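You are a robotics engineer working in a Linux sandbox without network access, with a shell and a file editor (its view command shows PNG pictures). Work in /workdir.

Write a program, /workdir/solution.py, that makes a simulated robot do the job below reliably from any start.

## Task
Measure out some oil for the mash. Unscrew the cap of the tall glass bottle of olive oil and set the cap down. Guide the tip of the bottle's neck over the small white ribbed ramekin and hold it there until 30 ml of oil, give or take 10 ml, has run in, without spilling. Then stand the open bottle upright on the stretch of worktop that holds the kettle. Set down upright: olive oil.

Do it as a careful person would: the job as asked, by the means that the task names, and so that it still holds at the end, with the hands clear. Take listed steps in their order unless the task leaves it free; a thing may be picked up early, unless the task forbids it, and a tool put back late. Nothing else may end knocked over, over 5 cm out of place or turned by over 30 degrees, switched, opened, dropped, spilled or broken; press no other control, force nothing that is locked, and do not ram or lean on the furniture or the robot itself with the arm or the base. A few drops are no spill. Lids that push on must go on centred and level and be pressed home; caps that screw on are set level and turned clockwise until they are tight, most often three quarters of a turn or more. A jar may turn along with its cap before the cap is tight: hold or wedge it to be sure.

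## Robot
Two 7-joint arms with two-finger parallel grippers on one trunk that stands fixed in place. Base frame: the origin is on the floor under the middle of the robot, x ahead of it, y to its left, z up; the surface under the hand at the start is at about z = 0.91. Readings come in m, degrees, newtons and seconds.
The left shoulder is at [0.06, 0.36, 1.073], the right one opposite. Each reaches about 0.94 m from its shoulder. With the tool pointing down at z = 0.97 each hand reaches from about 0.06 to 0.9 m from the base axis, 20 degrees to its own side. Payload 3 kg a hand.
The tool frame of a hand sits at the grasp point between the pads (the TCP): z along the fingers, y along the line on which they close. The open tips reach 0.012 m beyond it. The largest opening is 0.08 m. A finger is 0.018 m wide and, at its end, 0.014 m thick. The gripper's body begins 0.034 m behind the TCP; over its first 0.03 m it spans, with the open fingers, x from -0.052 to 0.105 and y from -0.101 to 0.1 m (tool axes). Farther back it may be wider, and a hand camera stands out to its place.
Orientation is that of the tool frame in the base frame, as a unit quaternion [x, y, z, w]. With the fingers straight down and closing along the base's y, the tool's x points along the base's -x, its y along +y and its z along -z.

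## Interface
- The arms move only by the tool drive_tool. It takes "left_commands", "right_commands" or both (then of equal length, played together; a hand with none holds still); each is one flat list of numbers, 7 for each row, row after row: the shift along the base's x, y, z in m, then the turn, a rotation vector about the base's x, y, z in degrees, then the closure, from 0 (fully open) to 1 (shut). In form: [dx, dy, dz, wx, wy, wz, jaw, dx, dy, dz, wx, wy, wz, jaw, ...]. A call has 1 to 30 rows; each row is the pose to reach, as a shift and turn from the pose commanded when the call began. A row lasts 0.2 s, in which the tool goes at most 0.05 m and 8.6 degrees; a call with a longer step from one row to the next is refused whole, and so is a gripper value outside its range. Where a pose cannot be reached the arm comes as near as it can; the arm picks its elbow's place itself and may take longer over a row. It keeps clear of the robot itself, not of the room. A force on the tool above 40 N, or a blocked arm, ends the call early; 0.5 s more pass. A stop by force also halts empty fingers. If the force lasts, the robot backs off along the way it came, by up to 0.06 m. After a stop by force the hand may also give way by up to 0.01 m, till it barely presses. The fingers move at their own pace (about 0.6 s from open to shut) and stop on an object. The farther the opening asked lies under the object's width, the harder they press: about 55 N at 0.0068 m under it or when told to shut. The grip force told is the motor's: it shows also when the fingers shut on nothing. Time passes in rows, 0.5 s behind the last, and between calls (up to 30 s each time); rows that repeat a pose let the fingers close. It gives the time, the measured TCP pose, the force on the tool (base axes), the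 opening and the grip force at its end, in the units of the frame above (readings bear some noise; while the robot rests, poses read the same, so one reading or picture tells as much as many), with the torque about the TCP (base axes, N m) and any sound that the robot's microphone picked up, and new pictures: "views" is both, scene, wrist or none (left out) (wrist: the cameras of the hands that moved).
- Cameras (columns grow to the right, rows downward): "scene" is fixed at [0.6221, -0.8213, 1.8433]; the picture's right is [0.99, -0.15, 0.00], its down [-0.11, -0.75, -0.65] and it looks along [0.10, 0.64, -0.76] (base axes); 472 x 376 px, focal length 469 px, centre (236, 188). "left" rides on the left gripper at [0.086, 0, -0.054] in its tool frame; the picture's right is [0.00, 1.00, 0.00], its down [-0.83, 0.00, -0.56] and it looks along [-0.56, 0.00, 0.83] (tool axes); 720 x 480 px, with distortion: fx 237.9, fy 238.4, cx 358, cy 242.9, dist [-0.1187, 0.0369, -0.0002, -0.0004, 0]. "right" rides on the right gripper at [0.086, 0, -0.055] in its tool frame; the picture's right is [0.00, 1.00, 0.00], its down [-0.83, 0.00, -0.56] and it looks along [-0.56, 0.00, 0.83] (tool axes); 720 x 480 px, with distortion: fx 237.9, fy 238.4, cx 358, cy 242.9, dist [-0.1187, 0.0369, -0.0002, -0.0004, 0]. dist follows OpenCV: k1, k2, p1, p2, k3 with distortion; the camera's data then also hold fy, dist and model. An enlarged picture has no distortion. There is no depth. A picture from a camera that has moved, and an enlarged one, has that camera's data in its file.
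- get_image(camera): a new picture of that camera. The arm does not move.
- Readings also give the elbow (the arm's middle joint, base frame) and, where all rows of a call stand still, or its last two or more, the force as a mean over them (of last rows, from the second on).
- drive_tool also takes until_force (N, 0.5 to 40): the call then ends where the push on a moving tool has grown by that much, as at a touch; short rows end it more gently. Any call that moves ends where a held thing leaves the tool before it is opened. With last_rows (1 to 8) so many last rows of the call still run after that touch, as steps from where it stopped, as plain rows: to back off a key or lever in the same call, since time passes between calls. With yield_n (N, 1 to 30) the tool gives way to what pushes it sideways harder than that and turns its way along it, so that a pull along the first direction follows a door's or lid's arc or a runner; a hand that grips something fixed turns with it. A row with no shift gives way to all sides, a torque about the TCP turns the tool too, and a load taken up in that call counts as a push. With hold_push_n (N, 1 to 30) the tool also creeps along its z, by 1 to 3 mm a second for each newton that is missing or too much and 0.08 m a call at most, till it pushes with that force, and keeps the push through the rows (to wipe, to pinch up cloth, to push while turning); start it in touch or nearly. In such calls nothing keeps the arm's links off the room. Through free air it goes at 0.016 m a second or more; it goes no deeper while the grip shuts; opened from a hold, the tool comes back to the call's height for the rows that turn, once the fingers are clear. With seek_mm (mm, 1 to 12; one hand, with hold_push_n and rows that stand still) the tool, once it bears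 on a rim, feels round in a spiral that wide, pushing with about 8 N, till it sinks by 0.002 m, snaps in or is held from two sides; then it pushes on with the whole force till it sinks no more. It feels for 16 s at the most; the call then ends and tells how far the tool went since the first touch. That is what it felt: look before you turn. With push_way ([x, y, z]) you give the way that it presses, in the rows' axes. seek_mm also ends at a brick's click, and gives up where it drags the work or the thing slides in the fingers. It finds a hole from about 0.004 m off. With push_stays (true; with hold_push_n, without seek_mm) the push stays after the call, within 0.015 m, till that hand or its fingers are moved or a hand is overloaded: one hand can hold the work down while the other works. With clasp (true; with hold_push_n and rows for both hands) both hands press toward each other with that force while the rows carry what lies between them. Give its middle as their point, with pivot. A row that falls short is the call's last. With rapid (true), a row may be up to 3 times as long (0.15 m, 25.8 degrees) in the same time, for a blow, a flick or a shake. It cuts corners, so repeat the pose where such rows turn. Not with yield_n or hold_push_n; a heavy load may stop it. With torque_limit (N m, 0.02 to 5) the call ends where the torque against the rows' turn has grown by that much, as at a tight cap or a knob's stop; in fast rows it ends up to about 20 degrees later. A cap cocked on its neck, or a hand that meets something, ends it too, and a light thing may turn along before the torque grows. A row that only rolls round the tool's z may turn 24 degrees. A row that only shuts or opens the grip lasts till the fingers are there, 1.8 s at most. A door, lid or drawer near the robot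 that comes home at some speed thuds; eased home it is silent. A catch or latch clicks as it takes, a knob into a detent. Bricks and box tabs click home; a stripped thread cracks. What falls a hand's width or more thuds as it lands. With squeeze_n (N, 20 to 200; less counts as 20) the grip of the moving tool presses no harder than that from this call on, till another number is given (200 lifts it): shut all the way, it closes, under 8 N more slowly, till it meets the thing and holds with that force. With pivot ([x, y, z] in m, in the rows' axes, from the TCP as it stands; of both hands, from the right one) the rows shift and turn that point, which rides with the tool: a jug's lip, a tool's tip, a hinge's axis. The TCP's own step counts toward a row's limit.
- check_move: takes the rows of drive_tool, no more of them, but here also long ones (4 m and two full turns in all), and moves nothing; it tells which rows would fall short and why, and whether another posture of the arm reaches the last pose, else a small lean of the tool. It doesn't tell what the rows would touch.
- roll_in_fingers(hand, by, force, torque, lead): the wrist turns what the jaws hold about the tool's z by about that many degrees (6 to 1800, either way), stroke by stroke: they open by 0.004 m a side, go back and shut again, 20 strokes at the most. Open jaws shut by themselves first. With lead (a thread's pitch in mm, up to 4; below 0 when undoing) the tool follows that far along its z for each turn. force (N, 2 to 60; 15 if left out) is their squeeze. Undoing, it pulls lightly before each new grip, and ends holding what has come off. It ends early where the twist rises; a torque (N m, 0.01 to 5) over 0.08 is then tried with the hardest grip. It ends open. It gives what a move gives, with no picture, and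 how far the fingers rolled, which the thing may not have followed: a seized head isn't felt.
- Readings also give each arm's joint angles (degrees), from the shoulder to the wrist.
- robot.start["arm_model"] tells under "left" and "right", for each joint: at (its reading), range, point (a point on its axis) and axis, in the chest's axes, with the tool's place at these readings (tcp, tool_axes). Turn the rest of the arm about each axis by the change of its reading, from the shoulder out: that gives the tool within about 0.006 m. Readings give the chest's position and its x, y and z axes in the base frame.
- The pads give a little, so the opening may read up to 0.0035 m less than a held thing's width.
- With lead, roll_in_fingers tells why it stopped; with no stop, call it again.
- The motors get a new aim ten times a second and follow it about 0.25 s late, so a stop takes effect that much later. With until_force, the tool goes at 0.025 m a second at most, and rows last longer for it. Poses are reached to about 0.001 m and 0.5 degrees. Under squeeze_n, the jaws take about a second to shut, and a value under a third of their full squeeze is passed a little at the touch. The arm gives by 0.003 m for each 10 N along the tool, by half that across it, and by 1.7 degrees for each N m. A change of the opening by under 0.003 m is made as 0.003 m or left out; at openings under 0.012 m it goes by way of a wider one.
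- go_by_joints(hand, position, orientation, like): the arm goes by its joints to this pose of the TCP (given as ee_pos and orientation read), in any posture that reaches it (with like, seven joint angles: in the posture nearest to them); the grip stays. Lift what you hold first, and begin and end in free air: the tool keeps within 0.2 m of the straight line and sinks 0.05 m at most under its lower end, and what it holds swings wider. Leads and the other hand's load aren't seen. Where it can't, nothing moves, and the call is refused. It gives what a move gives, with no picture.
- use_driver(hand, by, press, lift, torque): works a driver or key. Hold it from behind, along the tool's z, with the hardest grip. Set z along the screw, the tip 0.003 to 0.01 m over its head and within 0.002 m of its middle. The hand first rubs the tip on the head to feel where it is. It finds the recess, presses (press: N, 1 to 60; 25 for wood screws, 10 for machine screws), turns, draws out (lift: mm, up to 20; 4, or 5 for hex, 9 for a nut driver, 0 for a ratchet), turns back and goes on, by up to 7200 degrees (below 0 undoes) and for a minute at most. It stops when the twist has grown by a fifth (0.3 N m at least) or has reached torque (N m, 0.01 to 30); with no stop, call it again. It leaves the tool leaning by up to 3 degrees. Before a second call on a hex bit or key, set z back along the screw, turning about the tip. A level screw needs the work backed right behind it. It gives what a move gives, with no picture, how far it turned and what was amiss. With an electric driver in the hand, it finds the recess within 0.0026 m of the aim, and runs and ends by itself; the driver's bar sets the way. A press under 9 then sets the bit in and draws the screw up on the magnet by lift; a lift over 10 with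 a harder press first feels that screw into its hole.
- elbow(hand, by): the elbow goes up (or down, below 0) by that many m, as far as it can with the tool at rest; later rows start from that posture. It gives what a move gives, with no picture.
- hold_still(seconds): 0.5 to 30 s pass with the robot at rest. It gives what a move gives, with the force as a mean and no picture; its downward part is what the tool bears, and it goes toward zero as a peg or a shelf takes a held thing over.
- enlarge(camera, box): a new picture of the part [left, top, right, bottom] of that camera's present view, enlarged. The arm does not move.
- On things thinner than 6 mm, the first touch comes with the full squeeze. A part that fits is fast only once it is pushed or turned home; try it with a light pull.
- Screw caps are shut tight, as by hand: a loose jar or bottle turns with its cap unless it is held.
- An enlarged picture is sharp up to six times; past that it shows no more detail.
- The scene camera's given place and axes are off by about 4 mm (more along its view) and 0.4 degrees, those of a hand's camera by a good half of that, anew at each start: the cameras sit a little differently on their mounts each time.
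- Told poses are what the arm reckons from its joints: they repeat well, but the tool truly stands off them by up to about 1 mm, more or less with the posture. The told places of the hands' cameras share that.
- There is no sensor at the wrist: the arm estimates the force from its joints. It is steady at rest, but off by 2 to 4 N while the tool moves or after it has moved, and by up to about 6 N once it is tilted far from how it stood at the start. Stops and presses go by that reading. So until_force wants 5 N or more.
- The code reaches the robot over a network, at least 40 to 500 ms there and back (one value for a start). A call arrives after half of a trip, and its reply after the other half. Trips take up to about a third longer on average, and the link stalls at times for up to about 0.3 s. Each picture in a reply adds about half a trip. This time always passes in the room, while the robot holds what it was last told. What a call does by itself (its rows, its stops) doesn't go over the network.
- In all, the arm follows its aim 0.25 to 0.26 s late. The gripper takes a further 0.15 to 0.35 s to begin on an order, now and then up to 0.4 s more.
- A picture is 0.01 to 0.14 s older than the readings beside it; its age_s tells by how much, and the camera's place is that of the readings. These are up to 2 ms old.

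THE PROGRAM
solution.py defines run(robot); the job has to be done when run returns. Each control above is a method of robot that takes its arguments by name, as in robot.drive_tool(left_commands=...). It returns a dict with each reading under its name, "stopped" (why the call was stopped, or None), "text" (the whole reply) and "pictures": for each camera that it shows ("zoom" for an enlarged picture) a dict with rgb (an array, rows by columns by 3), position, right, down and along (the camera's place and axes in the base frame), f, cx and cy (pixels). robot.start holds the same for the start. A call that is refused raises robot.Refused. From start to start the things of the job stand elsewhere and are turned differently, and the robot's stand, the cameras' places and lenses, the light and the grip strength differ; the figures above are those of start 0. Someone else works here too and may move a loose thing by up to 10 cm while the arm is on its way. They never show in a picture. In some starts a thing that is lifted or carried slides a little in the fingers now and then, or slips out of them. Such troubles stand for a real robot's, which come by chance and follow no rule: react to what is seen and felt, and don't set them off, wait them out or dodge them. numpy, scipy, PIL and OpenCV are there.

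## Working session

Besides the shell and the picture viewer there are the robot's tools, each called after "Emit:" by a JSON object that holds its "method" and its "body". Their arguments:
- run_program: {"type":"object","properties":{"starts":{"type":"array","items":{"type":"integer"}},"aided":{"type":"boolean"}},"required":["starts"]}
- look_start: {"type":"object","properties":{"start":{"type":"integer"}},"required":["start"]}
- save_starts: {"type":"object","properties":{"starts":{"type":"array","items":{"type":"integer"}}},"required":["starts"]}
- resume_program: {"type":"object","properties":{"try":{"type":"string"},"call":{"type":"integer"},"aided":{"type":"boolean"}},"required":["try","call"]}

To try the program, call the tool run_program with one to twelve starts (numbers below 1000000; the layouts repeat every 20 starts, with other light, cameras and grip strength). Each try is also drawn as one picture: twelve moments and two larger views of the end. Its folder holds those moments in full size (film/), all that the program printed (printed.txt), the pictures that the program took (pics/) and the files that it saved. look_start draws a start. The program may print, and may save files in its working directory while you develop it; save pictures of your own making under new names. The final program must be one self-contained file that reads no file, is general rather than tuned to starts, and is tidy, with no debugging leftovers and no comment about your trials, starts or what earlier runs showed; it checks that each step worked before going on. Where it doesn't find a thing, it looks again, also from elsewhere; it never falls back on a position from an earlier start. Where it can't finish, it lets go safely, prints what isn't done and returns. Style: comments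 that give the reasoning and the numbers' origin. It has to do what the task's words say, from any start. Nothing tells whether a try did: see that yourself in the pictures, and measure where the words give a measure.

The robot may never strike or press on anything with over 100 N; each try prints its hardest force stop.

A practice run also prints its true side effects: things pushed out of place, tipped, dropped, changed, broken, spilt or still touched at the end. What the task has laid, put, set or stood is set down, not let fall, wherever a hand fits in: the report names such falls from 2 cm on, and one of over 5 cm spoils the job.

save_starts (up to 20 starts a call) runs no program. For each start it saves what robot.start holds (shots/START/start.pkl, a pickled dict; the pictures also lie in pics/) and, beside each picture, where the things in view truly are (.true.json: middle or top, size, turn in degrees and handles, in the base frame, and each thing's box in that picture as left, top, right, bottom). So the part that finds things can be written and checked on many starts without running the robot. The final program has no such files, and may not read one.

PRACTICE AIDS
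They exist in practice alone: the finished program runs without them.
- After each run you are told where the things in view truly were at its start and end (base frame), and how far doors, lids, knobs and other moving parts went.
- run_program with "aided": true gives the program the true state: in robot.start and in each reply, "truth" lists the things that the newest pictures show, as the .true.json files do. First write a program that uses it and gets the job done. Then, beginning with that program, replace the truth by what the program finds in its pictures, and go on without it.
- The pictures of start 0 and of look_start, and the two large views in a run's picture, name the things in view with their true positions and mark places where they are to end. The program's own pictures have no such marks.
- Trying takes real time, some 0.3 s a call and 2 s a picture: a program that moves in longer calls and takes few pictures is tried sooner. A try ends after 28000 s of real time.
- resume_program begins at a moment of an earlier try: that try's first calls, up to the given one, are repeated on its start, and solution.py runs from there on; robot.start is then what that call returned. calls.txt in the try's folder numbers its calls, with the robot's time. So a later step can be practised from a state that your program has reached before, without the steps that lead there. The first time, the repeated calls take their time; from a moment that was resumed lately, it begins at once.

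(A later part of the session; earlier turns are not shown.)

```bash
cd /workdir; cat dev/src/00_head.py dev/src/10_geom.py dev/src/20_arm.py dev/src/30_world.py
```

```text
"""Measure 30 ml of olive oil into the ramekin and stand the open bottle on the kettle's worktop.

One hand holds the square bottle by its flats.  The other unscrews the cap, sets it down and then
serves as the eye: it watches the oil's edge climb the ramekin's wall while the first hand rolls
its wrist.  Every move is first played through on a model of both arms and the kitchen.

Lengths are in metres in the base frame, angles in radians unless a name or comment says degrees.
"""
from dataclasses import dataclass, replace

import cv2
import numpy as np
from scipy.optimize import least_squares
from scipy.spatial.transform import Rotation

rad = np.radians
UP = np.array([0.0, 0.0, 1.0])
OTHER = {"left": "right", "right": "left"}

DOSE = 30.0                     # millilitres
DRIFT = 0.12                    # how far a loose thing may have been moved: 10 cm and the error of seeing

# ---- Sizes of the things, as measured.  Heights are above the worktop. ----
TOP = 0.91                      # the worktop's height
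BOTTLE_HALF = 0.031             # half the width across the flats
SHOULDER, BOTTLE_HEIGHT = 0.2, 0.288
CAP_RADIUS, CAP_TOP = 0.0165, 0.291
RAMEKIN_RADIUS, RAMEKIN_HEIGHT = 0.0445, 0.046
RAMEKIN_BORE, RAMEKIN_FLOOR = 0.0375, 0.0078    # inside: 30 ml stand 6.8 mm deep
RIM_BEAD = 0.0026               # radius of the rim's round section
TUMBLER_RADIUS, TUMBLER_HEIGHT = 0.039, 0.092

# ---- How things are held and carried. ----
BACK_OFF = 0.07                 # from here the open finger tips are 35 mm clear of the glass
CARRY_LIFT = 0.035              # low, so that the bottle lands on its foot if it slips
POUR_HEIGHT = 0.122             # of the TCP; the rolled hand reaches 0.101 m below it
STREAM_THROW = 0.008            # the stream lands about this far beyond the middle of the mouth
CAP_GRIP_HEIGHT = 0.286         # the cap's edge then stands 3 mm out of the finger tips
ENOUGH_ROOM = 0.014             # the gap that a plan should leave: things are seen to about 5 mm


class Failed(Exception):
    """A step cannot be done; the text says why."""


class Changed(Exception):
    """The scene is no longer what the plan assumed, so the step has to be planned anew."""


# =================================================================================================
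# Geometry
# =================================================================================================

def wrap(angle, period=2 * np.pi):
    return (angle + period / 2) % period - period / 2


def unit(vectors):
    return vectors / np.linalg.norm(vectors, axis=-1, keepdims=True)


def heading(azimuth):
    azimuth = np.asarray(azimuth, float)
    return np.stack([np.cos(azimuth), np.sin(azimuth), np.zeros_like(azimuth)], -1)


def at_height(xy, height):
    """Points that high above the worktop."""
    xy = np.asarray(xy, float)[..., :2]
    return np.concatenate([xy, np.broadcast_to(TOP + height, xy.shape[:-1])[..., None]], -1)


def tool_axes(azimuth, pitch=0.0, roll=0.0):
    """Tool axes (columns) for fingers that point to that azimuth and that far below level.

    Without roll the camera is on top.  The tool's x is then the axis of a held upright bottle, so
    the roll of a level hand is the bottle's tilt.
    """
    azimuth, pitch, roll = np.broadcast_arrays(azimuth, pitch, roll)
    cos, sin = np.cos(pitch)[..., None], np.sin(pitch)[..., None]
    z = heading(azimuth) * cos - UP * sin
    top = heading(azimuth) * sin + UP * cos
    x = top * np.cos(roll)[..., None] + np.cross(z, top) * np.sin(roll)[..., None]
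    return np.stack([x, np.cross(z, x), z], -1)


def turn_between(axes_from, axes_to):
    """Rotation vector, in the base frame, that takes one orientation to the other."""
    return Rotation.from_matrix(axes_to @ np.swapaxes(axes_from, -1, -2)).as_rotvec()


def straight(start, end, step=0.02, turn=rad(6)):
    """Poses (position, axes) along the straight way between two poses, without the first."""
    (p0, r0), (p1, r1) = start, end
    vector = turn_between(r0, r1)
    count = int(np.ceil(max(1, np.linalg.norm(p1 - p0, axis=-1).max() / step,
                            np.linalg.norm(vector, axis=-1).max() / turn)))
    return [(p0 + (p1 - p0) * k / count, Rotation.from_rotvec(vector * k / count).as_matrix() @ r0)
            for k in range(1, count + 1)]


def gap_between(balls, radii, other_balls, other_radii):
    """Least gap between two sets of balls; leading axes broadcast."""
    square = ((balls ** 2).sum(-1)[..., :, None] + (other_balls ** 2).sum(-1)[..., None, :]
              - 2 * balls @ np.swapaxes(other_balls, -1, -2))
    return (np.sqrt(np.maximum(square, 0)) - radii[:, None] - other_radii).min((-1, -2))


# =================================================================================================
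# The arms: kinematics and a hull of balls
# =================================================================================================

# Balls (x, y, z, radius) in the tool frame: open fingers, palm, camera on its bracket, flange.
HAND_BALLS = np.array(
    [(0, y, z, r) for y in (-0.047, 0.047) for z, r in ((0.001, 0.011), (-0.022, 0.014))]
    + [(0, y, z, 0.026) for y in (-0.077, -0.04, 0, 0.04, 0.077) for z in (-0.058, -0.08)]
    + [(-0.028, 0, -0.062, 0.025), (0.05, 0, -0.085, 0.025), (0.088, 0, -0.066, 0.03)]
    + [(0, -0.06, -0.122, 0.03), (0, 0.06, -0.122, 0.03), (0, 0, -0.125, 0.047),
       (0, 0, -0.175, 0.05), (0, 0, -0.22, 0.05), (0, 0, -0.265, 0.048)])
# The forearm as balls (back from the wrist, out along joint 6, radius): it passes the wrist on one side.
FOREARM_BALLS = np.array([(0, 0, 0.055), (0, 0.075, 0.055), (0.07, 0.085, 0.04), (0.13, 0.075, 0.04),
                          (0.19, 0.035, 0.055), (0.24, 0, 0.06), (0.3, 0, 0.06), (0.35, 0, 0.06)])
CAMERA_PLACE = np.array([0.086, 0.0, -0.054])
CAMERA_AXES = np.array([[0.0, 1.0, 0.0], [-0.83, 0.0, -0.56], [-0.56, 0.0, 0.83]])   # right, down, along


def place(balls, position, axes):
    """Centres in the base frame of balls that ride with the tool."""
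    return position[..., None, :] + balls[:, :3] @ np.swapaxes(axes, -1, -2)


class Arm:
    """One arm, from robot.start["arm_model"].  All methods work on many postures at once."""

    RADII = np.concatenate([HAND_BALLS[:, 3], FOREARM_BALLS[:, 2], np.full(10, 0.063)])
    HAND = slice(0, 17)                 # balls ahead of the flange ...
    FAR_FROM_HAND = slice(-15, None)    # ... and those of the same arm that they can run into
    BEHIND_HAND = slice(len(HAND_BALLS), None)

    def __init__(self, start, hand):
        model = start["arm_model"][hand]
        chest, origin = np.array(start["chest axes"]).T, np.array(start["chest position"])
        self.zero = rad(model["at"])
        self.low, self.high = rad(model["range"]).T
        # The controller swings the elbow about near a joint's end and near the stretched elbow,
        # and towards 150 degrees of joint 6 the hand folds against the forearm.
        self.low[3], self.high[5] = rad(15), rad(150)
        self.points = np.array(model["point"]) @ chest.T + origin
        self.axes = np.array(model["axis"]) @ chest.T
        self.axes /= np.linalg.norm(self.axes, axis=1, keepdims=True)
        self.tcp = chest @ model["tcp"] + origin
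        self.tool = Rotation.from_matrix(chest @ np.array(model["tool_axes"]).T).as_matrix()
        self.mirror = -1 if hand == "left" else 1       # the left arm is the right one's mirror image
        self.skew = np.cross(np.eye(3), self.axes[:, None])

    def chain(self, q):
        """TCP, tool axes, and a point on and the direction of each joint's axis."""
        angle = (q - self.zero)[..., None, None]
        turns = np.eye(3) + np.sin(angle) * self.skew + (1 - np.cos(angle)) * (self.skew @ self.skew)
        turn, shift = np.broadcast_to(np.eye(3), q.shape[:-1] + (3, 3)), 0.0
        points, axes = [], []
        for j in range(7):
            points.append(turn @ self.points[j] + shift)
            axes.append(turn @ self.axes[j])
            turn = turn @ turns[..., j, :, :]
            shift = points[-1] - turn @ self.points[j]
        return turn @ self.tcp + shift, turn @ self.tool, np.stack(points, -2), np.stack(axes, -2)

    def pose(self, q):
        return self.chain(q)[:2]

    def balls(self, q):
        tcp, tool, points, axes = self.chain(q)
        shoulder, upper, elbow, wrist = (points[..., [j], :] for j in (1, 2, 3, 4))
        forearm = axes[..., [4], :]
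        forearm = forearm * np.sign(((wrist - elbow) * forearm).sum(-1, keepdims=True))
        sides = np.array([[-1.0], [1.0]])
        return np.concatenate([
            place(HAND_BALLS, tcp, tool),
            wrist - FOREARM_BALLS[:, [0]] * forearm + FOREARM_BALLS[:, [1]] * self.mirror * axes[..., [5], :],
            elbow + 0.05 * sides * axes[..., [3], :],
            shoulder + (upper - shoulder) * np.array([[0.85], [0.6], [0.35]]),
            shoulder + 0.07 * sides * axes[..., [1], :],
            shoulder - UP * np.array([[0.1], [0.18], [0.26]])], -2)

    def room_in_joints(self, q):
        return np.minimum(q - self.low, self.high - q).min(-1)

    def step(self, q, position, axes, damping):
        """The least joint motion towards a pose, which is how the controller moves, and the miss."""
        tcp, tool, points, joint_axes = self.chain(q)
        lever = 0.3   # metres that one radian counts for
        miss = np.concatenate([position - tcp, lever * turn_between(tool, axes)], -1)
        columns = np.concatenate([np.cross(joint_axes, tcp[..., None, :] - points), lever * joint_axes], -1)
        normal = np.swapaxes(columns, -1, -2) @ columns + damping * np.eye(6)
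        change = (columns @ np.linalg.solve(normal, miss[..., None]))[..., 0]
        change *= np.minimum(1, 0.4 / (np.abs(change).max(-1, keepdims=True) + 1e-9))
        return change, np.linalg.norm(miss, axis=-1)

    def solve(self, position, axes, seeds):
        """Postures at the poses, one from each seed, and which of them got there."""
        q, edge = seeds, rad(12)
        for _ in range(40):
            change, miss = self.step(q, position, axes, 3e-4)
            q = np.clip(q + change, self.low + edge, self.high - edge)
        return q, miss < 3e-4

    def follow(self, q, poses):
        """Postures along tool poses as drive_tool will take them, and which can keep to the way."""
        trail, good = [], np.ones(q.shape[:-1], bool)
        for position, axes in poses:
            before = q
            for _ in range(2):
                change, miss = self.step(q, position, axes, 1e-5)
                q = q + change
            # A joint that runs three times as fast as the tool turns marks a singular posture.
            good &= (miss < 0.004) & (np.abs(q - before).max(-1) < rad(18))
            trail.append(q)
        return np.array(trail), good


# =================================================================================================
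# The kitchen
# =================================================================================================

# Fixed furniture as boxes (x0, y0, z0, x1, y1, z1).  x and y count from the front right corner of
# the kettle's worktop, z from its surface.
FURNITURE = np.array([
    (0.0, 0.0, -1.0, 1.0, 2.0, -0.008),         # worktop: its height is sure, so it needs less margin
    (-0.02, -0.7, -1.0, 1.0, 2.0, -0.05),       # door knobs under it, fridge beside it
    (0.608, -1.0, -1.0, 1.0, 2.0, 2.0),         # back wall
    (-1.0, -1.0, -1.0, 1.0, -0.45, 2.0),        # side wall with its shelf
    (0.29, 0.0, 0.555, 1.0, 2.0, 2.0),          # wall cupboard
    (0.24, 0.0, 0.62, 1.0, 2.0, 0.72),          # its knobs
    (0.09, -0.7, -1.0, 1.0, -0.105, 0.215),     # microwave
    (0.32, 0.68, 0.0, 1.0, 1.02, 0.38),         # tap
    (0.1, 1.15, 0.0, 1.0, 2.0, 0.35),           # kitchenware beyond the sink
    (0.365, 0.417, 0.0, 0.46, 0.483, 0.033),    # sponge
    (0.48, 0.41, 0.0, 0.56, 0.49, 0.227),       # dish soap
])
STRETCH = np.array([0.608, 0.518])              # the kettle's worktop, from that corner to the sink
# The kettle, from the middle of its base: handle, spout and the switch lever that must stay untouched.
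KETTLE_RADIUS, KETTLE_HEIGHT = 0.09, 0.24
KETTLE_PARTS = np.array([(-0.02, -0.145, 0.0, 0.02, 0.0, 0.23), (-0.025, 0.0, 0.15, 0.025, 0.1, 0.225),
                         (-0.125, -0.08, 0.0, -0.07, -0.03, 0.055)])
# The robot's own platform and the mast between its arms, in the base frame.
TRUNK = np.array([(-0.3, -0.5, 0.0, 0.2, 0.5, 0.7), (-0.3, -0.1, 0.0, 0.04, 0.1, 2.0)])


@dataclass(frozen=True)
class World:
    """Where things stand (x, y), or None for what is in a hand or not there."""
    corner: np.ndarray
    kettle: np.ndarray
    tumbler: np.ndarray = None
    ramekin: np.ndarray = None
    bottle: np.ndarray = None
    yaw: float = 0.0                # of the normal of the bottle's front label
    cap: np.ndarray = None          # once it lies on the worktop
    unsure: tuple = None            # (place, radius) in which the bottle stands, while it is being sought

    def boxes(self):
        return np.concatenate([FURNITURE + np.tile(at_height(self.corner, 0), 2),
                               KETTLE_PARTS + np.tile(at_height(self.kettle, 0), 2), TRUNK])

    def posts(self):
        """Upright cylinders on the worktop: (x, y, radius, height)."""
        things = [(self.kettle, KETTLE_RADIUS, KETTLE_HEIGHT), (self.cap, CAP_RADIUS, 0.02),
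                  (self.tumbler, TUMBLER_RADIUS, TUMBLER_HEIGHT),
                  (self.ramekin, RAMEKIN_RADIUS, RAMEKIN_HEIGHT),
                  (self.bottle, 0.04, 0.225), (self.bottle, CAP_RADIUS, CAP_TOP),
                  (*(self.unsure or (None, 0)), CAP_TOP)]
        return np.array([(*xy, radius, height) for xy, radius, height in things if xy is not None])

    def distance(self, points, worktop=True):
        """From each point to the nearest surface; below zero inside a thing."""
        x, y, z = np.moveaxis(points, -1, 0).astype(np.float32)
        least = np.full(x.shape, 1.0, np.float32)

        def outside(*beyond):
            apart = np.sqrt(sum(np.maximum(b, 0) ** 2 for b in beyond))
            return apart + np.minimum(np.maximum.reduce(beyond), 0)

        for x0, y0, z0, x1, y1, z1 in self.boxes()[0 if worktop else 2:].tolist():
            least = np.minimum(least, outside(np.maximum(x0 - x, x - x1), np.maximum(y0 - y, y - y1),
                                              np.maximum(z0 - z, z - z1)))
        for px, py, radius, height in self.posts().tolist():
            least = np.minimum(least, outside(np.hypot(x - px, y - py) - radius, z - TOP - height))
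        return least

    def gap(self, balls, radii, worktop=True):
        return (self.distance(balls, worktop) - radii).min(-1)

    def inside_stretch(self, xy):
        """How far a place lies inside the borders of the kettle's worktop."""
        return np.minimum(xy - self.corner, self.corner + STRETCH - xy).min(-1)
```

```bash
cd /workdir; cat dev/src/50_plan.py
```

```text
# =================================================================================================
# Planning.  Many candidates are drawn, played through on the model, and the roomiest is taken.
# =================================================================================================

@dataclass(frozen=True)
class Hold:
    """How the bottle sits in a hand."""
    height: float       # of the TCP on the bottle
    short: float        # how far the TCP stays short of its axis
    pitch: float        # how far below level the fingers point when it is upright
    width: float        # of the glass between the pads

    def pose(self, xy, azimuth):
        """The tool pose, from that side, in which the bottle stands at that place."""
        return at_height(xy, self.height) - self.short * heading(azimuth), tool_axes(azimuth, self.pitch)

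    def point(self, height):
        """The point of the bottle's axis at that height, in the tool frame."""
        along, cos, sin = height - self.height, np.cos(self.pitch), np.sin(self.pitch)
        return np.array([along * cos + self.short * sin, 0, self.short * cos - along * sin])

    def foot(self, position, axes):
        return position + axes @ self.point(0)

    @property
    def balls(self):
        # The lowest ball reaches below the foot, which allows for a slide in the fingers.
        body = [(h, 0.038) for h in (0.005, 0.04, 0.075, 0.11, 0.14, 0.17, 0.2)]
        return np.array([(*self.point(h), r) for h, r in body + [(0.245, 0.018), (0.275, 0.018)]])


# By the flats at the centre of mass, where the weight twists the pads least.  The flats bulge a little,
# so the pads have to be near their middle; 7 mm stay between the glass and the palm.
BODY = Hold(0.12, 0.004, 0.0, 2 * BOTTLE_HALF)
# By the round neck, which can be reached from any side and above the low things around the bottle.
NECK = Hold(0.253, 0.0, 0.0, 0.027)
HELD_CAP = np.array([(0, 0, 0.002, 0.018)])
DOWNWARD = tool_axes(0.0, np.pi / 2, np.pi)
# Ways to carry: (lift, bend to the side).  The last one clears the ramekin's rim and is a last resort.
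DETOURS = [(CARRY_LIFT, bend) for bend in (0, 0.07, -0.07, 0.14, -0.14)] + [(0.1, 0)]
FRONT_STRIP = 0.15       # of the worktop: further back the wall cupboard leaves no room to turn the cap
SWEEP = rad([10, 20, 30, 40, 50, 60, 70, 80, 90, 97, 104])      # tilts that a pour passes through


def backed_off(pose, distance=BACK_OFF):
    position, axes = pose
    return position - distance * axes[..., 2], axes


def carry_corners(start, goal, height, bend):
    """Up to the TCP's carrying height, to the goal by way of a point to the side, and no further."""
    first, last = at_height(start[0], height), at_height(goal[0], height)
    side = np.cross(UP, last - first)
    side /= np.linalg.norm(side, axis=-1, keepdims=True) + 1e-9
    half_turned = Rotation.from_rotvec(turn_between(start[1], goal[1]) / 2).as_matrix() @ start[1]
    return [(first, start[1]), ((first + last) / 2 + bend * side, half_turned), (last, goal[1])]


def through(start, corners, step=0.03, turn=rad(8)):
    return [pose for a, b in zip([start] + corners, corners) for pose in straight(a, b, step, turn)]


def stream_offset(hold, azimuth, roll):
    """From the TCP to where the oil lands (x, y) at that roll of the wrist, or at 60 degrees at least."""
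    axes = tool_axes(azimuth, 0, np.sign(roll) * np.maximum(np.abs(roll), rad(60)))
    return (axes @ hold.point(BOTTLE_HEIGHT + STREAM_THROW))[..., :2]


def pour_pose(ramekin, hold, azimuth, roll):
    """The tool pose at a roll of the wrist.

    Up to 60 degrees, where no oil runs yet, the bottle turns on the spot.  From there on the mouth
    stays over the ramekin.  The hand sinks as the foot of the bottle swings up.
    """
    height = np.interp(np.abs(roll), rad([40, 80]), [hold.height + CARRY_LIFT, POUR_HEIGHT])
    return at_height(ramekin - stream_offset(hold, azimuth, roll), height), tool_axes(azimuth, 0, roll)


def in_frame(points, position, axes, slack=0.0):
    """Whether the camera of a hand at each pose has all the points in the free part of its picture."""
    local = ((points - position[..., None, :]) @ axes - CAMERA_PLACE) @ CAMERA_AXES.T
    right, down = np.moveaxis(local[..., :2] / np.maximum(local[..., 2:], 1e-6), -1, 0)
    return ((np.abs(right) < 0.9 + 3 * slack) & (down > -0.85 - slack) & (down < 0.22 + slack)).all(-1)


def in_sight(points, cameras, world, screen):
    """Whether neither the kitchen nor the hull `screen` lies between each camera and the points."""
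    lines = points + np.linspace(0.2, 0.85, 8)[:, None, None] * (cameras[:, None, None] - points)
    lines = lines.reshape(len(cameras), 8 * len(points), 3)
    thin = np.zeros(lines.shape[1])
    kitchen = replace(world, bottle=None, unsure=None)
    return (kitchen.gap(lines, thin) > 0) & (gap_between(lines, thin, *screen) > 0)


@dataclass
class Pour:
    """How the bottle gets from a grip to the ramekin, and the arm's postures on that way."""
    hold: Hold
    azimuth: float
    side: int
    detour: tuple
    trail: np.ndarray
    worth: float


@dataclass
class Move:
    """How a hand grips the bottle (its posture), and where it then stands it."""
    hand: str
    grip: np.ndarray
    place: np.ndarray = None
    azimuth: float = None
    detour: tuple = None


class Planner:
    def __init__(self, start):
        self.arms = {hand: Arm(start, hand) for hand in OTHER}
        self.random = np.random.default_rng(0)
        self.enough = ENOUGH_ROOM

    def find(self, search, *arguments, least=0.005):
        """What a search finds.  It draws at random, so it gets more tries, the last ones with less room."""
        for self.enough in [ENOUGH_ROOM] * 2 + list(np.linspace(ENOUGH_ROOM, least, 4 if least < ENOUGH_ROOM else 1)):
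            found = search(*arguments)
            if found is not None:
                break
        self.enough = ENOUGH_ROOM
        return found

    # ---- Judging postures ----

    def hull(self, hand, q, held=None):
        """Centres and radii of all balls of an arm and its load over one or many postures."""
        arm, q = self.arms[hand], np.atleast_2d(q)
        balls, radii = arm.balls(q), arm.RADII
        if held is not None:
            balls = np.concatenate([balls, place(held, *arm.pose(q))], 1)
            radii = np.concatenate([radii, held[:, 3]])
        balls, radii = balls.reshape(-1, 3), np.tile(radii, len(q))
        keep = np.unique(np.round(np.column_stack([balls / 0.02, radii * 1000])), axis=0, return_index=True)[1]
        return balls[keep], radii[keep]

    def room(self, hand, q, world, held=None, other=None):
        """The least gap in a posture: to the kitchen, to the arm itself, to the other arm's hull and
        to the joints' ends, where 14 degrees count as 20 mm."""
        arm = self.arms[hand]
        balls, radii = arm.balls(q), arm.RADII
        gaps = [world.gap(balls, radii), (arm.room_in_joints(q) - rad(6)) * 0.02 / rad(8),
                gap_between(balls[..., arm.HAND, :], radii[arm.HAND],
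                            balls[..., arm.FAR_FROM_HAND, :], radii[arm.FAR_FROM_HAND])]
        if held is not None:
            load = place(held, *arm.pose(q))
            gaps += [world.gap(load, held[:, 3], worktop=False),
                     gap_between(load, held[:, 3], balls[..., arm.BEHIND_HAND, :], radii[arm.BEHIND_HAND])]
            balls, radii = np.concatenate([balls, load], -2), np.concatenate([radii, held[:, 3]])
        if other is not None:
            # The controller keeps its own distance between the arms and would bend the way to do so.
            gaps.append(gap_between(balls, radii, *other) - 0.012)
        return np.minimum.reduce(gaps)

    def play(self, hand, q, poses, world, held=None, other=None):
        """Postures along straight tool motion and the least room on it (below zero if it fails)."""
        trail, good = self.arms[hand].follow(q, poses)
        return trail, np.where(good, self.room(hand, trail, world, held, other).min(0), -1)

    def postures(self, hand, pose, near):
        """One posture for each pose, from seeds scattered around `near`, and which are true ones."""
        arm, count = self.arms[hand], len(pose[0])
        scatter = self.random.uniform(0.2, 1.6, (count, 1)) * self.random.normal(size=(count, 7))
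        return arm.solve(*pose, np.clip(near + scatter, arm.low, arm.high))

    def worth(self, room, effort=0.0):
        """Room counts up to 30 mm; beyond that the smaller motion (in radians) decides."""
        return np.where(room >= self.enough, np.minimum(room, 0.03) - 0.002 * effort, -np.inf)

    @staticmethod
    def best_few(q, worth, count):
        """Indices of the best postures, leaving out those that are almost the same."""
        chosen = []
        for i in np.argsort(-worth):
            if np.isfinite(worth[i]) and len(chosen) < count and all(
                    np.abs(q[i] - q[j]).max() > rad(20) for j in chosen):
                chosen.append(i)
        return np.array(chosen, int)

    # ---- Gripping and carrying the bottle ----

    def grips(self, hand, hold, xy, azimuth, world, near):
        """Postures that grip a bottle at these places from these sides, and the room on the way in."""
        pose = hold.pose(xy, azimuth)
        q, reached = self.postures(hand, pose, near)
        way_out = [pose] + straight(pose, backed_off(pose))
        room = np.minimum(self.room(hand, q, world, hold.balls), self.play(hand, q, way_out, world)[1])
        return q, np.where(reached, room, -1)

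    def carries(self, hand, q, hold, goal, then, world):
        """The best of the DETOURS for each posture and goal, with the poses `then` played behind it.

        Gives the worth, the detour's index and the last posture.
        """
        start = self.arms[hand].pose(q)
        best, choice, last = np.full(len(q), -np.inf), np.zeros(len(q), int), q.copy()
        for index, (lift, bend) in enumerate(DETOURS):
            corners = carry_corners(start, goal, hold.height + lift, bend)
            trail, room = self.play(hand, q, through(start, corners + then), world, hold.balls)
            length = sum(np.linalg.norm(b[0] - a[0], axis=-1) for a, b in zip(corners, corners[1:]))
            length = length + 0.1 * np.linalg.norm(turn_between(start[1], goal[1]), axis=-1)
            worth = self.worth(room, 10 * length + 100 * (lift - CARRY_LIFT))
            # Better to have the worktop under the bottle, in case it slips or has to be stood.
            worth -= 0.06 * sum(np.clip(0.06 - world.inside_stretch(p[:, :2]), 0, 0.08) for p, _ in corners[1:])
            better = worth > best
            best[better], choice[better], last[better] = worth[better], index, trail[-1, better]
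        return best, choice, last

    def pours(self, hand, q, hold, world):
        """The best Pour, or None, from each of some postures that grip the bottle's body."""
        azimuth, side = (a.ravel() for a in np.meshgrid(rad(np.arange(0, 360, 12)), (-1, 1)))
        sweep = [pour_pose(world.ramekin, hold, azimuth, side * tilt) for tilt in (1e-6, *SWEEP)]
        hand_room = np.min([np.minimum(world.gap(place(HAND_BALLS, *pose), HAND_BALLS[:, 3]),
                                       world.gap(place(hold.balls, *pose), hold.balls[:, 3], worktop=False))
                            for pose in sweep], 0)
        facing = self.arms[hand].pose(q)[1][:, :, 2] @ heading(azimuth).T
        grip, option = np.nonzero((hand_room >= self.enough) & (facing > np.cos(rad(110))))
        plans = [None] * len(q)
        if not len(grip):
            return plans
        stand, *tilted = [(position[option], axes[option]) for position, axes in sweep]
        worth, detour, _ = self.carries(hand, q[grip], hold, stand, [stand] + tilted, world)
        for i in np.unique(grip[np.isfinite(worth)]):
            k = np.where(grip == i, worth, -np.inf).argmax()
            start, (lift, bend) = self.arms[hand].pose(q[i]), DETOURS[detour[k]]
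            turning = [(position[k], axes[k]) for position, axes in [stand] + tilted]
            way = through(start, carry_corners(start, turning[0], hold.height + lift, bend) + turning)
            plans[i] = Pour(hold, azimuth[option[k]], side[option[k]], (lift, bend),
                            self.arms[hand].follow(q[i], [start] + way)[0], worth[k])
        return plans

    def pour(self, hand, q, hold, world):
        return self.pours(hand, q[None], hold, world)[0]

    def set_downs(self, hand, q, hold, xy, azimuth, world):
        """For postures that hold the bottle: the worth of standing it at these places, gripped from
        these sides, and of letting go there, and the index of the detour to take."""
        goal = hold.pose(xy, azimuth)
        worth, detour, last = self.carries(hand, q, hold, goal, [goal], world)
        way_out = self.play(hand, last, straight(goal, backed_off(goal)), world)[1]
        return np.where(way_out >= self.enough, worth, -np.inf), detour

    def stand(self, hand, q, hold, world):
        """A Move that stands the held bottle at a roomy place nearby, best right where it is, or None."""
        position, axes = self.arms[hand].pose(q)
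        here = hold.foot(position, axes)[:2]
        xy = self.free_places(world, 2000, 0.06)
        xy = xy[np.argsort(np.linalg.norm(xy - here, axis=1))[(np.linspace(0, 0.99, 300) ** 3 * len(xy)).astype(int)]]
        if min(world.inside_stretch(here), world.distance(at_height(here, 0.01), worktop=False)) > 0.05:
            xy[0] = here
        azimuth = np.arctan2(axes[1, 2], axes[0, 2]) + self.random.normal(0, 3 * np.linalg.norm(xy - here, axis=1))
        worth, detour = self.set_downs(hand, np.tile(q, (len(xy), 1)), hold, xy, azimuth, world)
        if (xy[0] == here).all() and np.isfinite(worth[0]):
            return Move(hand, q, here, azimuth[0])
        best = worth.argmax()
        return Move(hand, q, xy[best], azimuth[best], DETOURS[detour[best]]) if np.isfinite(worth[best]) else None

    def free_places(self, world, count, radius, depth=0.36):
        """Random places on the kettle's worktop with that much free around them, also to its edges."""
        xy = world.corner + self.random.uniform(radius, [depth, STRETCH[1] - radius], (20 * count, 2))
        return xy[world.distance(at_height(xy, 0.01), worktop=False) > radius][:count]

    # ---- The helping hand ----

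    def unscrewing(self, hand, xy, world, other, near):
        """A posture with the fingers down around the cap and room for the wrist's strokes, or None.

        roll_in_fingers strokes through most of the range of joint 7; the posture has its middle.
        """
        arm, count = self.arms[hand], 40
        pose = np.tile(at_height(xy, CAP_GRIP_HEIGHT), (count, 1)), np.tile(DOWNWARD, (count, 1, 1))
        q, reached = self.postures(hand, pose, near)
        q[:, 6] = (arm.low[6] + arm.high[6]) / 2
        low = arm.pose(q)
        raised, good = arm.follow(q, straight(low, backed_off(low, 0.045)))
        strokes = np.array([q, raised[-1]])[:, None] + np.outer(rad(np.arange(-140, 141, 35)), np.eye(7)[6])[:, None]
        room = self.room(hand, strokes, world, None, other).min((0, 1))
        worth = self.worth(np.where(reached & good, room, -1), np.abs(q - near)[:, :6].sum(1))
        return q[worth.argmax()] if np.isfinite(worth.max()) else None

    def roomy_for_hand(self, pose, world, other):
        """Which poses leave the hand itself room: a cheap test before the arm's postures are sought."""
        balls, radii = place(HAND_BALLS, *pose), HAND_BALLS[:, 3]
        return np.minimum(world.gap(balls, radii), gap_between(balls, radii, *other) - 0.012) > self.enough

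    def cap_place(self, hand, world, other, sweep, near):
        """A posture above a free place for the cap, out of the way that the pour sweeps, or None."""
        xy = self.free_places(world, 4000, 0.035)
        axes = tool_axes(self.random.uniform(-np.pi, np.pi, len(xy)), np.pi / 2, np.pi)
        # As near to the worktop as the model lets the finger tips come.
        low = at_height(xy, 0.025)
        aside = gap_between(at_height(xy, 0.01)[:, None], np.array([CAP_RADIUS]), *sweep)
        keep = np.nonzero((aside > 0.02) & self.roomy_for_hand((low, axes), world, other))[0]
        # Half of the trials go to the places nearest to this arm's side, which the other does not screen.
        own_side = np.argsort(xy[keep, 1] * (1 if hand == "right" else -1))
        keep = np.union1d(keep[:200], keep[own_side[:200]])
        if not len(keep):
            return None
        pose = at_height(xy[keep], 0.07), axes[keep]
        q, reached = self.postures(hand, pose, near)
        room = self.play(hand, q, [pose] + straight(pose, (low[keep], pose[1])), world, None, other)[1]
        worth = self.worth(np.where(reached, room, -1), np.abs(q - near).sum(1) / 2)
        worth += 0.2 * np.minimum(aside[keep], 0.06) + 0.2 * np.minimum(world.inside_stretch(xy[keep]), 0.07)
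        return q[worth.argmax()] if np.isfinite(worth.max()) else None

    def viewpoint(self, hand, points, world, other, screen, near, distances, elevations, sides=(-np.pi, np.pi)):
        """A posture from which the hand's camera sees the points, or None.

        The camera looks at their middle from within the ranges of distance, elevation and azimuth,
        with nothing of the kitchen or of the hull `screen` in between.
        """
        count, middle, draw = 4000, points.mean(0), self.random.uniform
        sight = tool_axes(draw(*sides, count), draw(*elevations, count), draw(-np.pi, np.pi, count))
        camera = middle - sight[..., 2] * draw(*distances, (count, 1))
        # The points go in the upper middle of the picture: fingers and palm fill its lower third.
        off_centre = Rotation.from_rotvec(draw([-0.5, -0.5, 0], [0.05, 0.5, 0], (count, 3))).as_matrix()
        axes = sight @ off_centre @ CAMERA_AXES
        position = camera - axes @ CAMERA_PLACE
        keep = in_frame(points, position, axes) & (axes[:, 2, 2] < -0.15)
        keep[keep] = self.roomy_for_hand((position[keep], axes[keep]), world, other)
        keep[keep] = in_sight(points, camera[keep], world, screen)
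        keep = np.nonzero(keep)[0][:500]
        if not len(keep):
            return None
        q, reached = self.postures(hand, (position[keep], axes[keep]), near)
        room = self.room(hand, q, world, None, other) - 0.006      # the other arm will move close by
        worth = self.worth(np.where(reached, room, -1), np.abs(q - near).sum(1))
        return q[worth.argmax()] if np.isfinite(worth.max()) else None

    def watching(self, holder, pour, world, near):
        """A posture for the other hand that sees into the ramekin before and during the pour, or None."""
        bottle_axis = self.arms[holder].pose(pour.trail)[1][:, :, 0]
        moments = np.abs(bottle_axis[:, 2]) < np.cos(rad(72))
        moments[0] = True
        rim = at_height(world.ramekin, 0) + circle(RAMEKIN_RADIUS, RAMEKIN_HEIGHT + 0.005, 8)
        # From ahead of the mouth or from its side, so that the neck does not cover the oil; steeply
        # enough to see the foot of the far wall over the near rim, and no steeper, which shortens it.
        facing = np.arctan2(-bottle_axis[-1, 1], -bottle_axis[-1, 0])
        return self.viewpoint(OTHER[holder], rim, world, self.hull(holder, pour.trail, pour.hold.balls),
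                              self.hull(holder, pour.trail[moments], pour.hold.balls[:-1]), near, (0.2, 0.4),
                              rad([42, 56]), facing + rad([-115, 115]))

    # ---- The job as a whole.  `now` holds both arms' postures. ----

    def grip_for_job(self, world, now, capped):
        """A Move to grip the bottle's body where it stands such that all later steps are possible."""
        free, options = replace(world, bottle=None), []
        azimuth = world.yaw + np.repeat(np.arange(4), 80) * np.pi / 2
        for hand in OTHER:
            q, room = self.grips(hand, BODY, np.tile(world.bottle, (len(azimuth), 1)), azimuth, free, now[hand])
            worth = self.worth(room, np.abs(q - now[hand]).sum(1) / 2)
            few = self.best_few(q, worth, 5)
            if len(few) and (not capped or self.unscrewing(OTHER[hand], world.bottle, free, None, now[OTHER[hand]])
                             is not None):
                options += [(worth[i] + pour.worth, hand, q[i], pour)
                            for i, pour in zip(few, self.pours(hand, q[few], BODY, free)) if pour]
        for _, hand, grip, pour in sorted(options, key=lambda option: -option[0]):
            helper, holding = OTHER[hand], self.hull(hand, grip)
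            if capped and (self.unscrewing(helper, world.bottle, free, holding, now[helper]) is None
                           or self.cap_place(helper, world, holding, self.hull(hand, pour.trail, BODY.balls),
                                             now[helper]) is None):
                continue
            if self.watching(hand, pour, free, now[helper]) is not None:
                return Move(hand, grip)
        return None

    def move_by_neck(self, world, now, capped):
        """A Move by the neck to a place where grip_for_job succeeds, or None."""
        free, count, moves = replace(world, bottle=None), 300, []
        for hand in OTHER:
            azimuth = self.random.uniform(-np.pi, np.pi, 600)
            q, room = self.grips(hand, NECK, np.tile(world.bottle, (600, 1)), azimuth, free, now[hand])
            few = self.best_few(q, self.worth(room, np.abs(q - now[hand]).sum(1)), 8)
            xy = self.free_places(free, count, 0.065, FRONT_STRIP)
            if not len(few) or not len(xy):
                continue
            pick = self.random.choice(few, len(xy))
            turn = self.random.uniform(-1, 1, len(xy)) * rad(50)
            worth, detour = self.set_downs(hand, q[pick], NECK, xy, azimuth[pick] + turn, free)
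            # The room that a hand has at the new place, from the best of the four sides.
            sides = (world.yaw + turn)[:, None] + np.arange(4) * np.pi / 2
            pose = BODY.pose(xy[:, None], sides)
            room = np.minimum(*(free.gap(place(HAND_BALLS, *p), HAND_BALLS[:, 3]) for p in (pose, backed_off(pose))))
            worth += np.minimum(np.where(np.cos(sides) > -0.2, room, -1).max(1), 0.04)
            moves += [(worth[i], Move(hand, q[pick[i]], xy[i], azimuth[pick[i]] + turn[i], DETOURS[detour[i]]),
                       world.yaw + turn[i]) for i in np.nonzero(np.isfinite(worth))[0]]
        tried = []
        for _, move, yaw in sorted(moves, key=lambda option: -option[0]):
            if len(tried) < 12 and all(np.linalg.norm(move.place - xy) > 0.04 or abs(wrap(yaw - other, np.pi / 2)) > 0.3
                                       for xy, other in tried):
                tried.append((move.place, yaw))
                if self.grip_for_job(replace(world, bottle=move.place, yaw=yaw), now, capped):
                    return move
        return None

    # ---- Free moves ----

    def route(self, hand, start, goal, world, held, other):
        """Postures that lead from start to goal on straight lines in joint space, or None.

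        Two trees of random postures grow from the ends until a clear line joins them.
        """
        arm = self.arms[hand]
        ends = np.array([start, goal])
        end_room = self.room(hand, ends, world, held, other)

        def clear(a, b, margin):
            count = 2 + int(np.abs(b - a).max() / rad(3.5))
            good = np.ones(len(a), bool)
            for share in np.array_split(self.random.permutation(np.linspace(0, 1, count)), 1 + count // 8):
                q = a[good] + share[:, None, None] * (b - a)[good]
                # Near its ends the way cannot be roomier than they are.
                apart = np.linalg.norm(q[..., None, :] - ends, axis=-1)
                needed = np.minimum(margin, (end_room - 0.003 + 0.025 * apart).min(-1))
                room = self.room(hand, q, world, held, other)
                good[good] = (room >= np.minimum(needed, (arm.room_in_joints(q) - rad(7)) * 0.02 / rad(8))).all(0)
                good &= np.minimum(arm.room_in_joints(a), arm.room_in_joints(b)) > -rad(9)
                if not good.any():
                    break
            return good

        if clear(ends[:1], ends[1:], 0.04)[0]:
            return [goal]
        trees = [[[start]], [[goal]]]       # each node as the list of postures that leads to it
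        for margin in [0.04] * 3 + [0.03] * 3 + [0.02] * 6:
            for tree, far in zip(trees, ends[::-1]):
                parents = [tree[int(u ** 2 * len(tree))] for u in self.random.random(120)]
                a = np.array([way[-1] for way in parents])
                b = (a + self.random.uniform(0, 0.6, (120, 1)) * (far - a)
                     + self.random.uniform(0.1, 0.7, (120, 1)) * self.random.normal(size=a.shape))
                b = np.clip(b, arm.low + rad(20), arm.high - rad(20))
                tree += [way + [q] for way, q, good in zip(parents, b, clear(a, b, margin)) if good]
            ways = [trees[0][i] + trees[1][j][::-1] for i, j in set(zip(
                *(self.random.integers(len(tree), size=1500) for tree in trees)))]
            ways.sort(key=lambda way: np.linalg.norm(np.diff(way, axis=0), axis=1).sum() + 0.3 * len(way))
            for way in ways[:150]:
                lines = np.array(way)
                if clear(lines[:-1], lines[1:], margin).all():
                    return way[1:]
        return None
```

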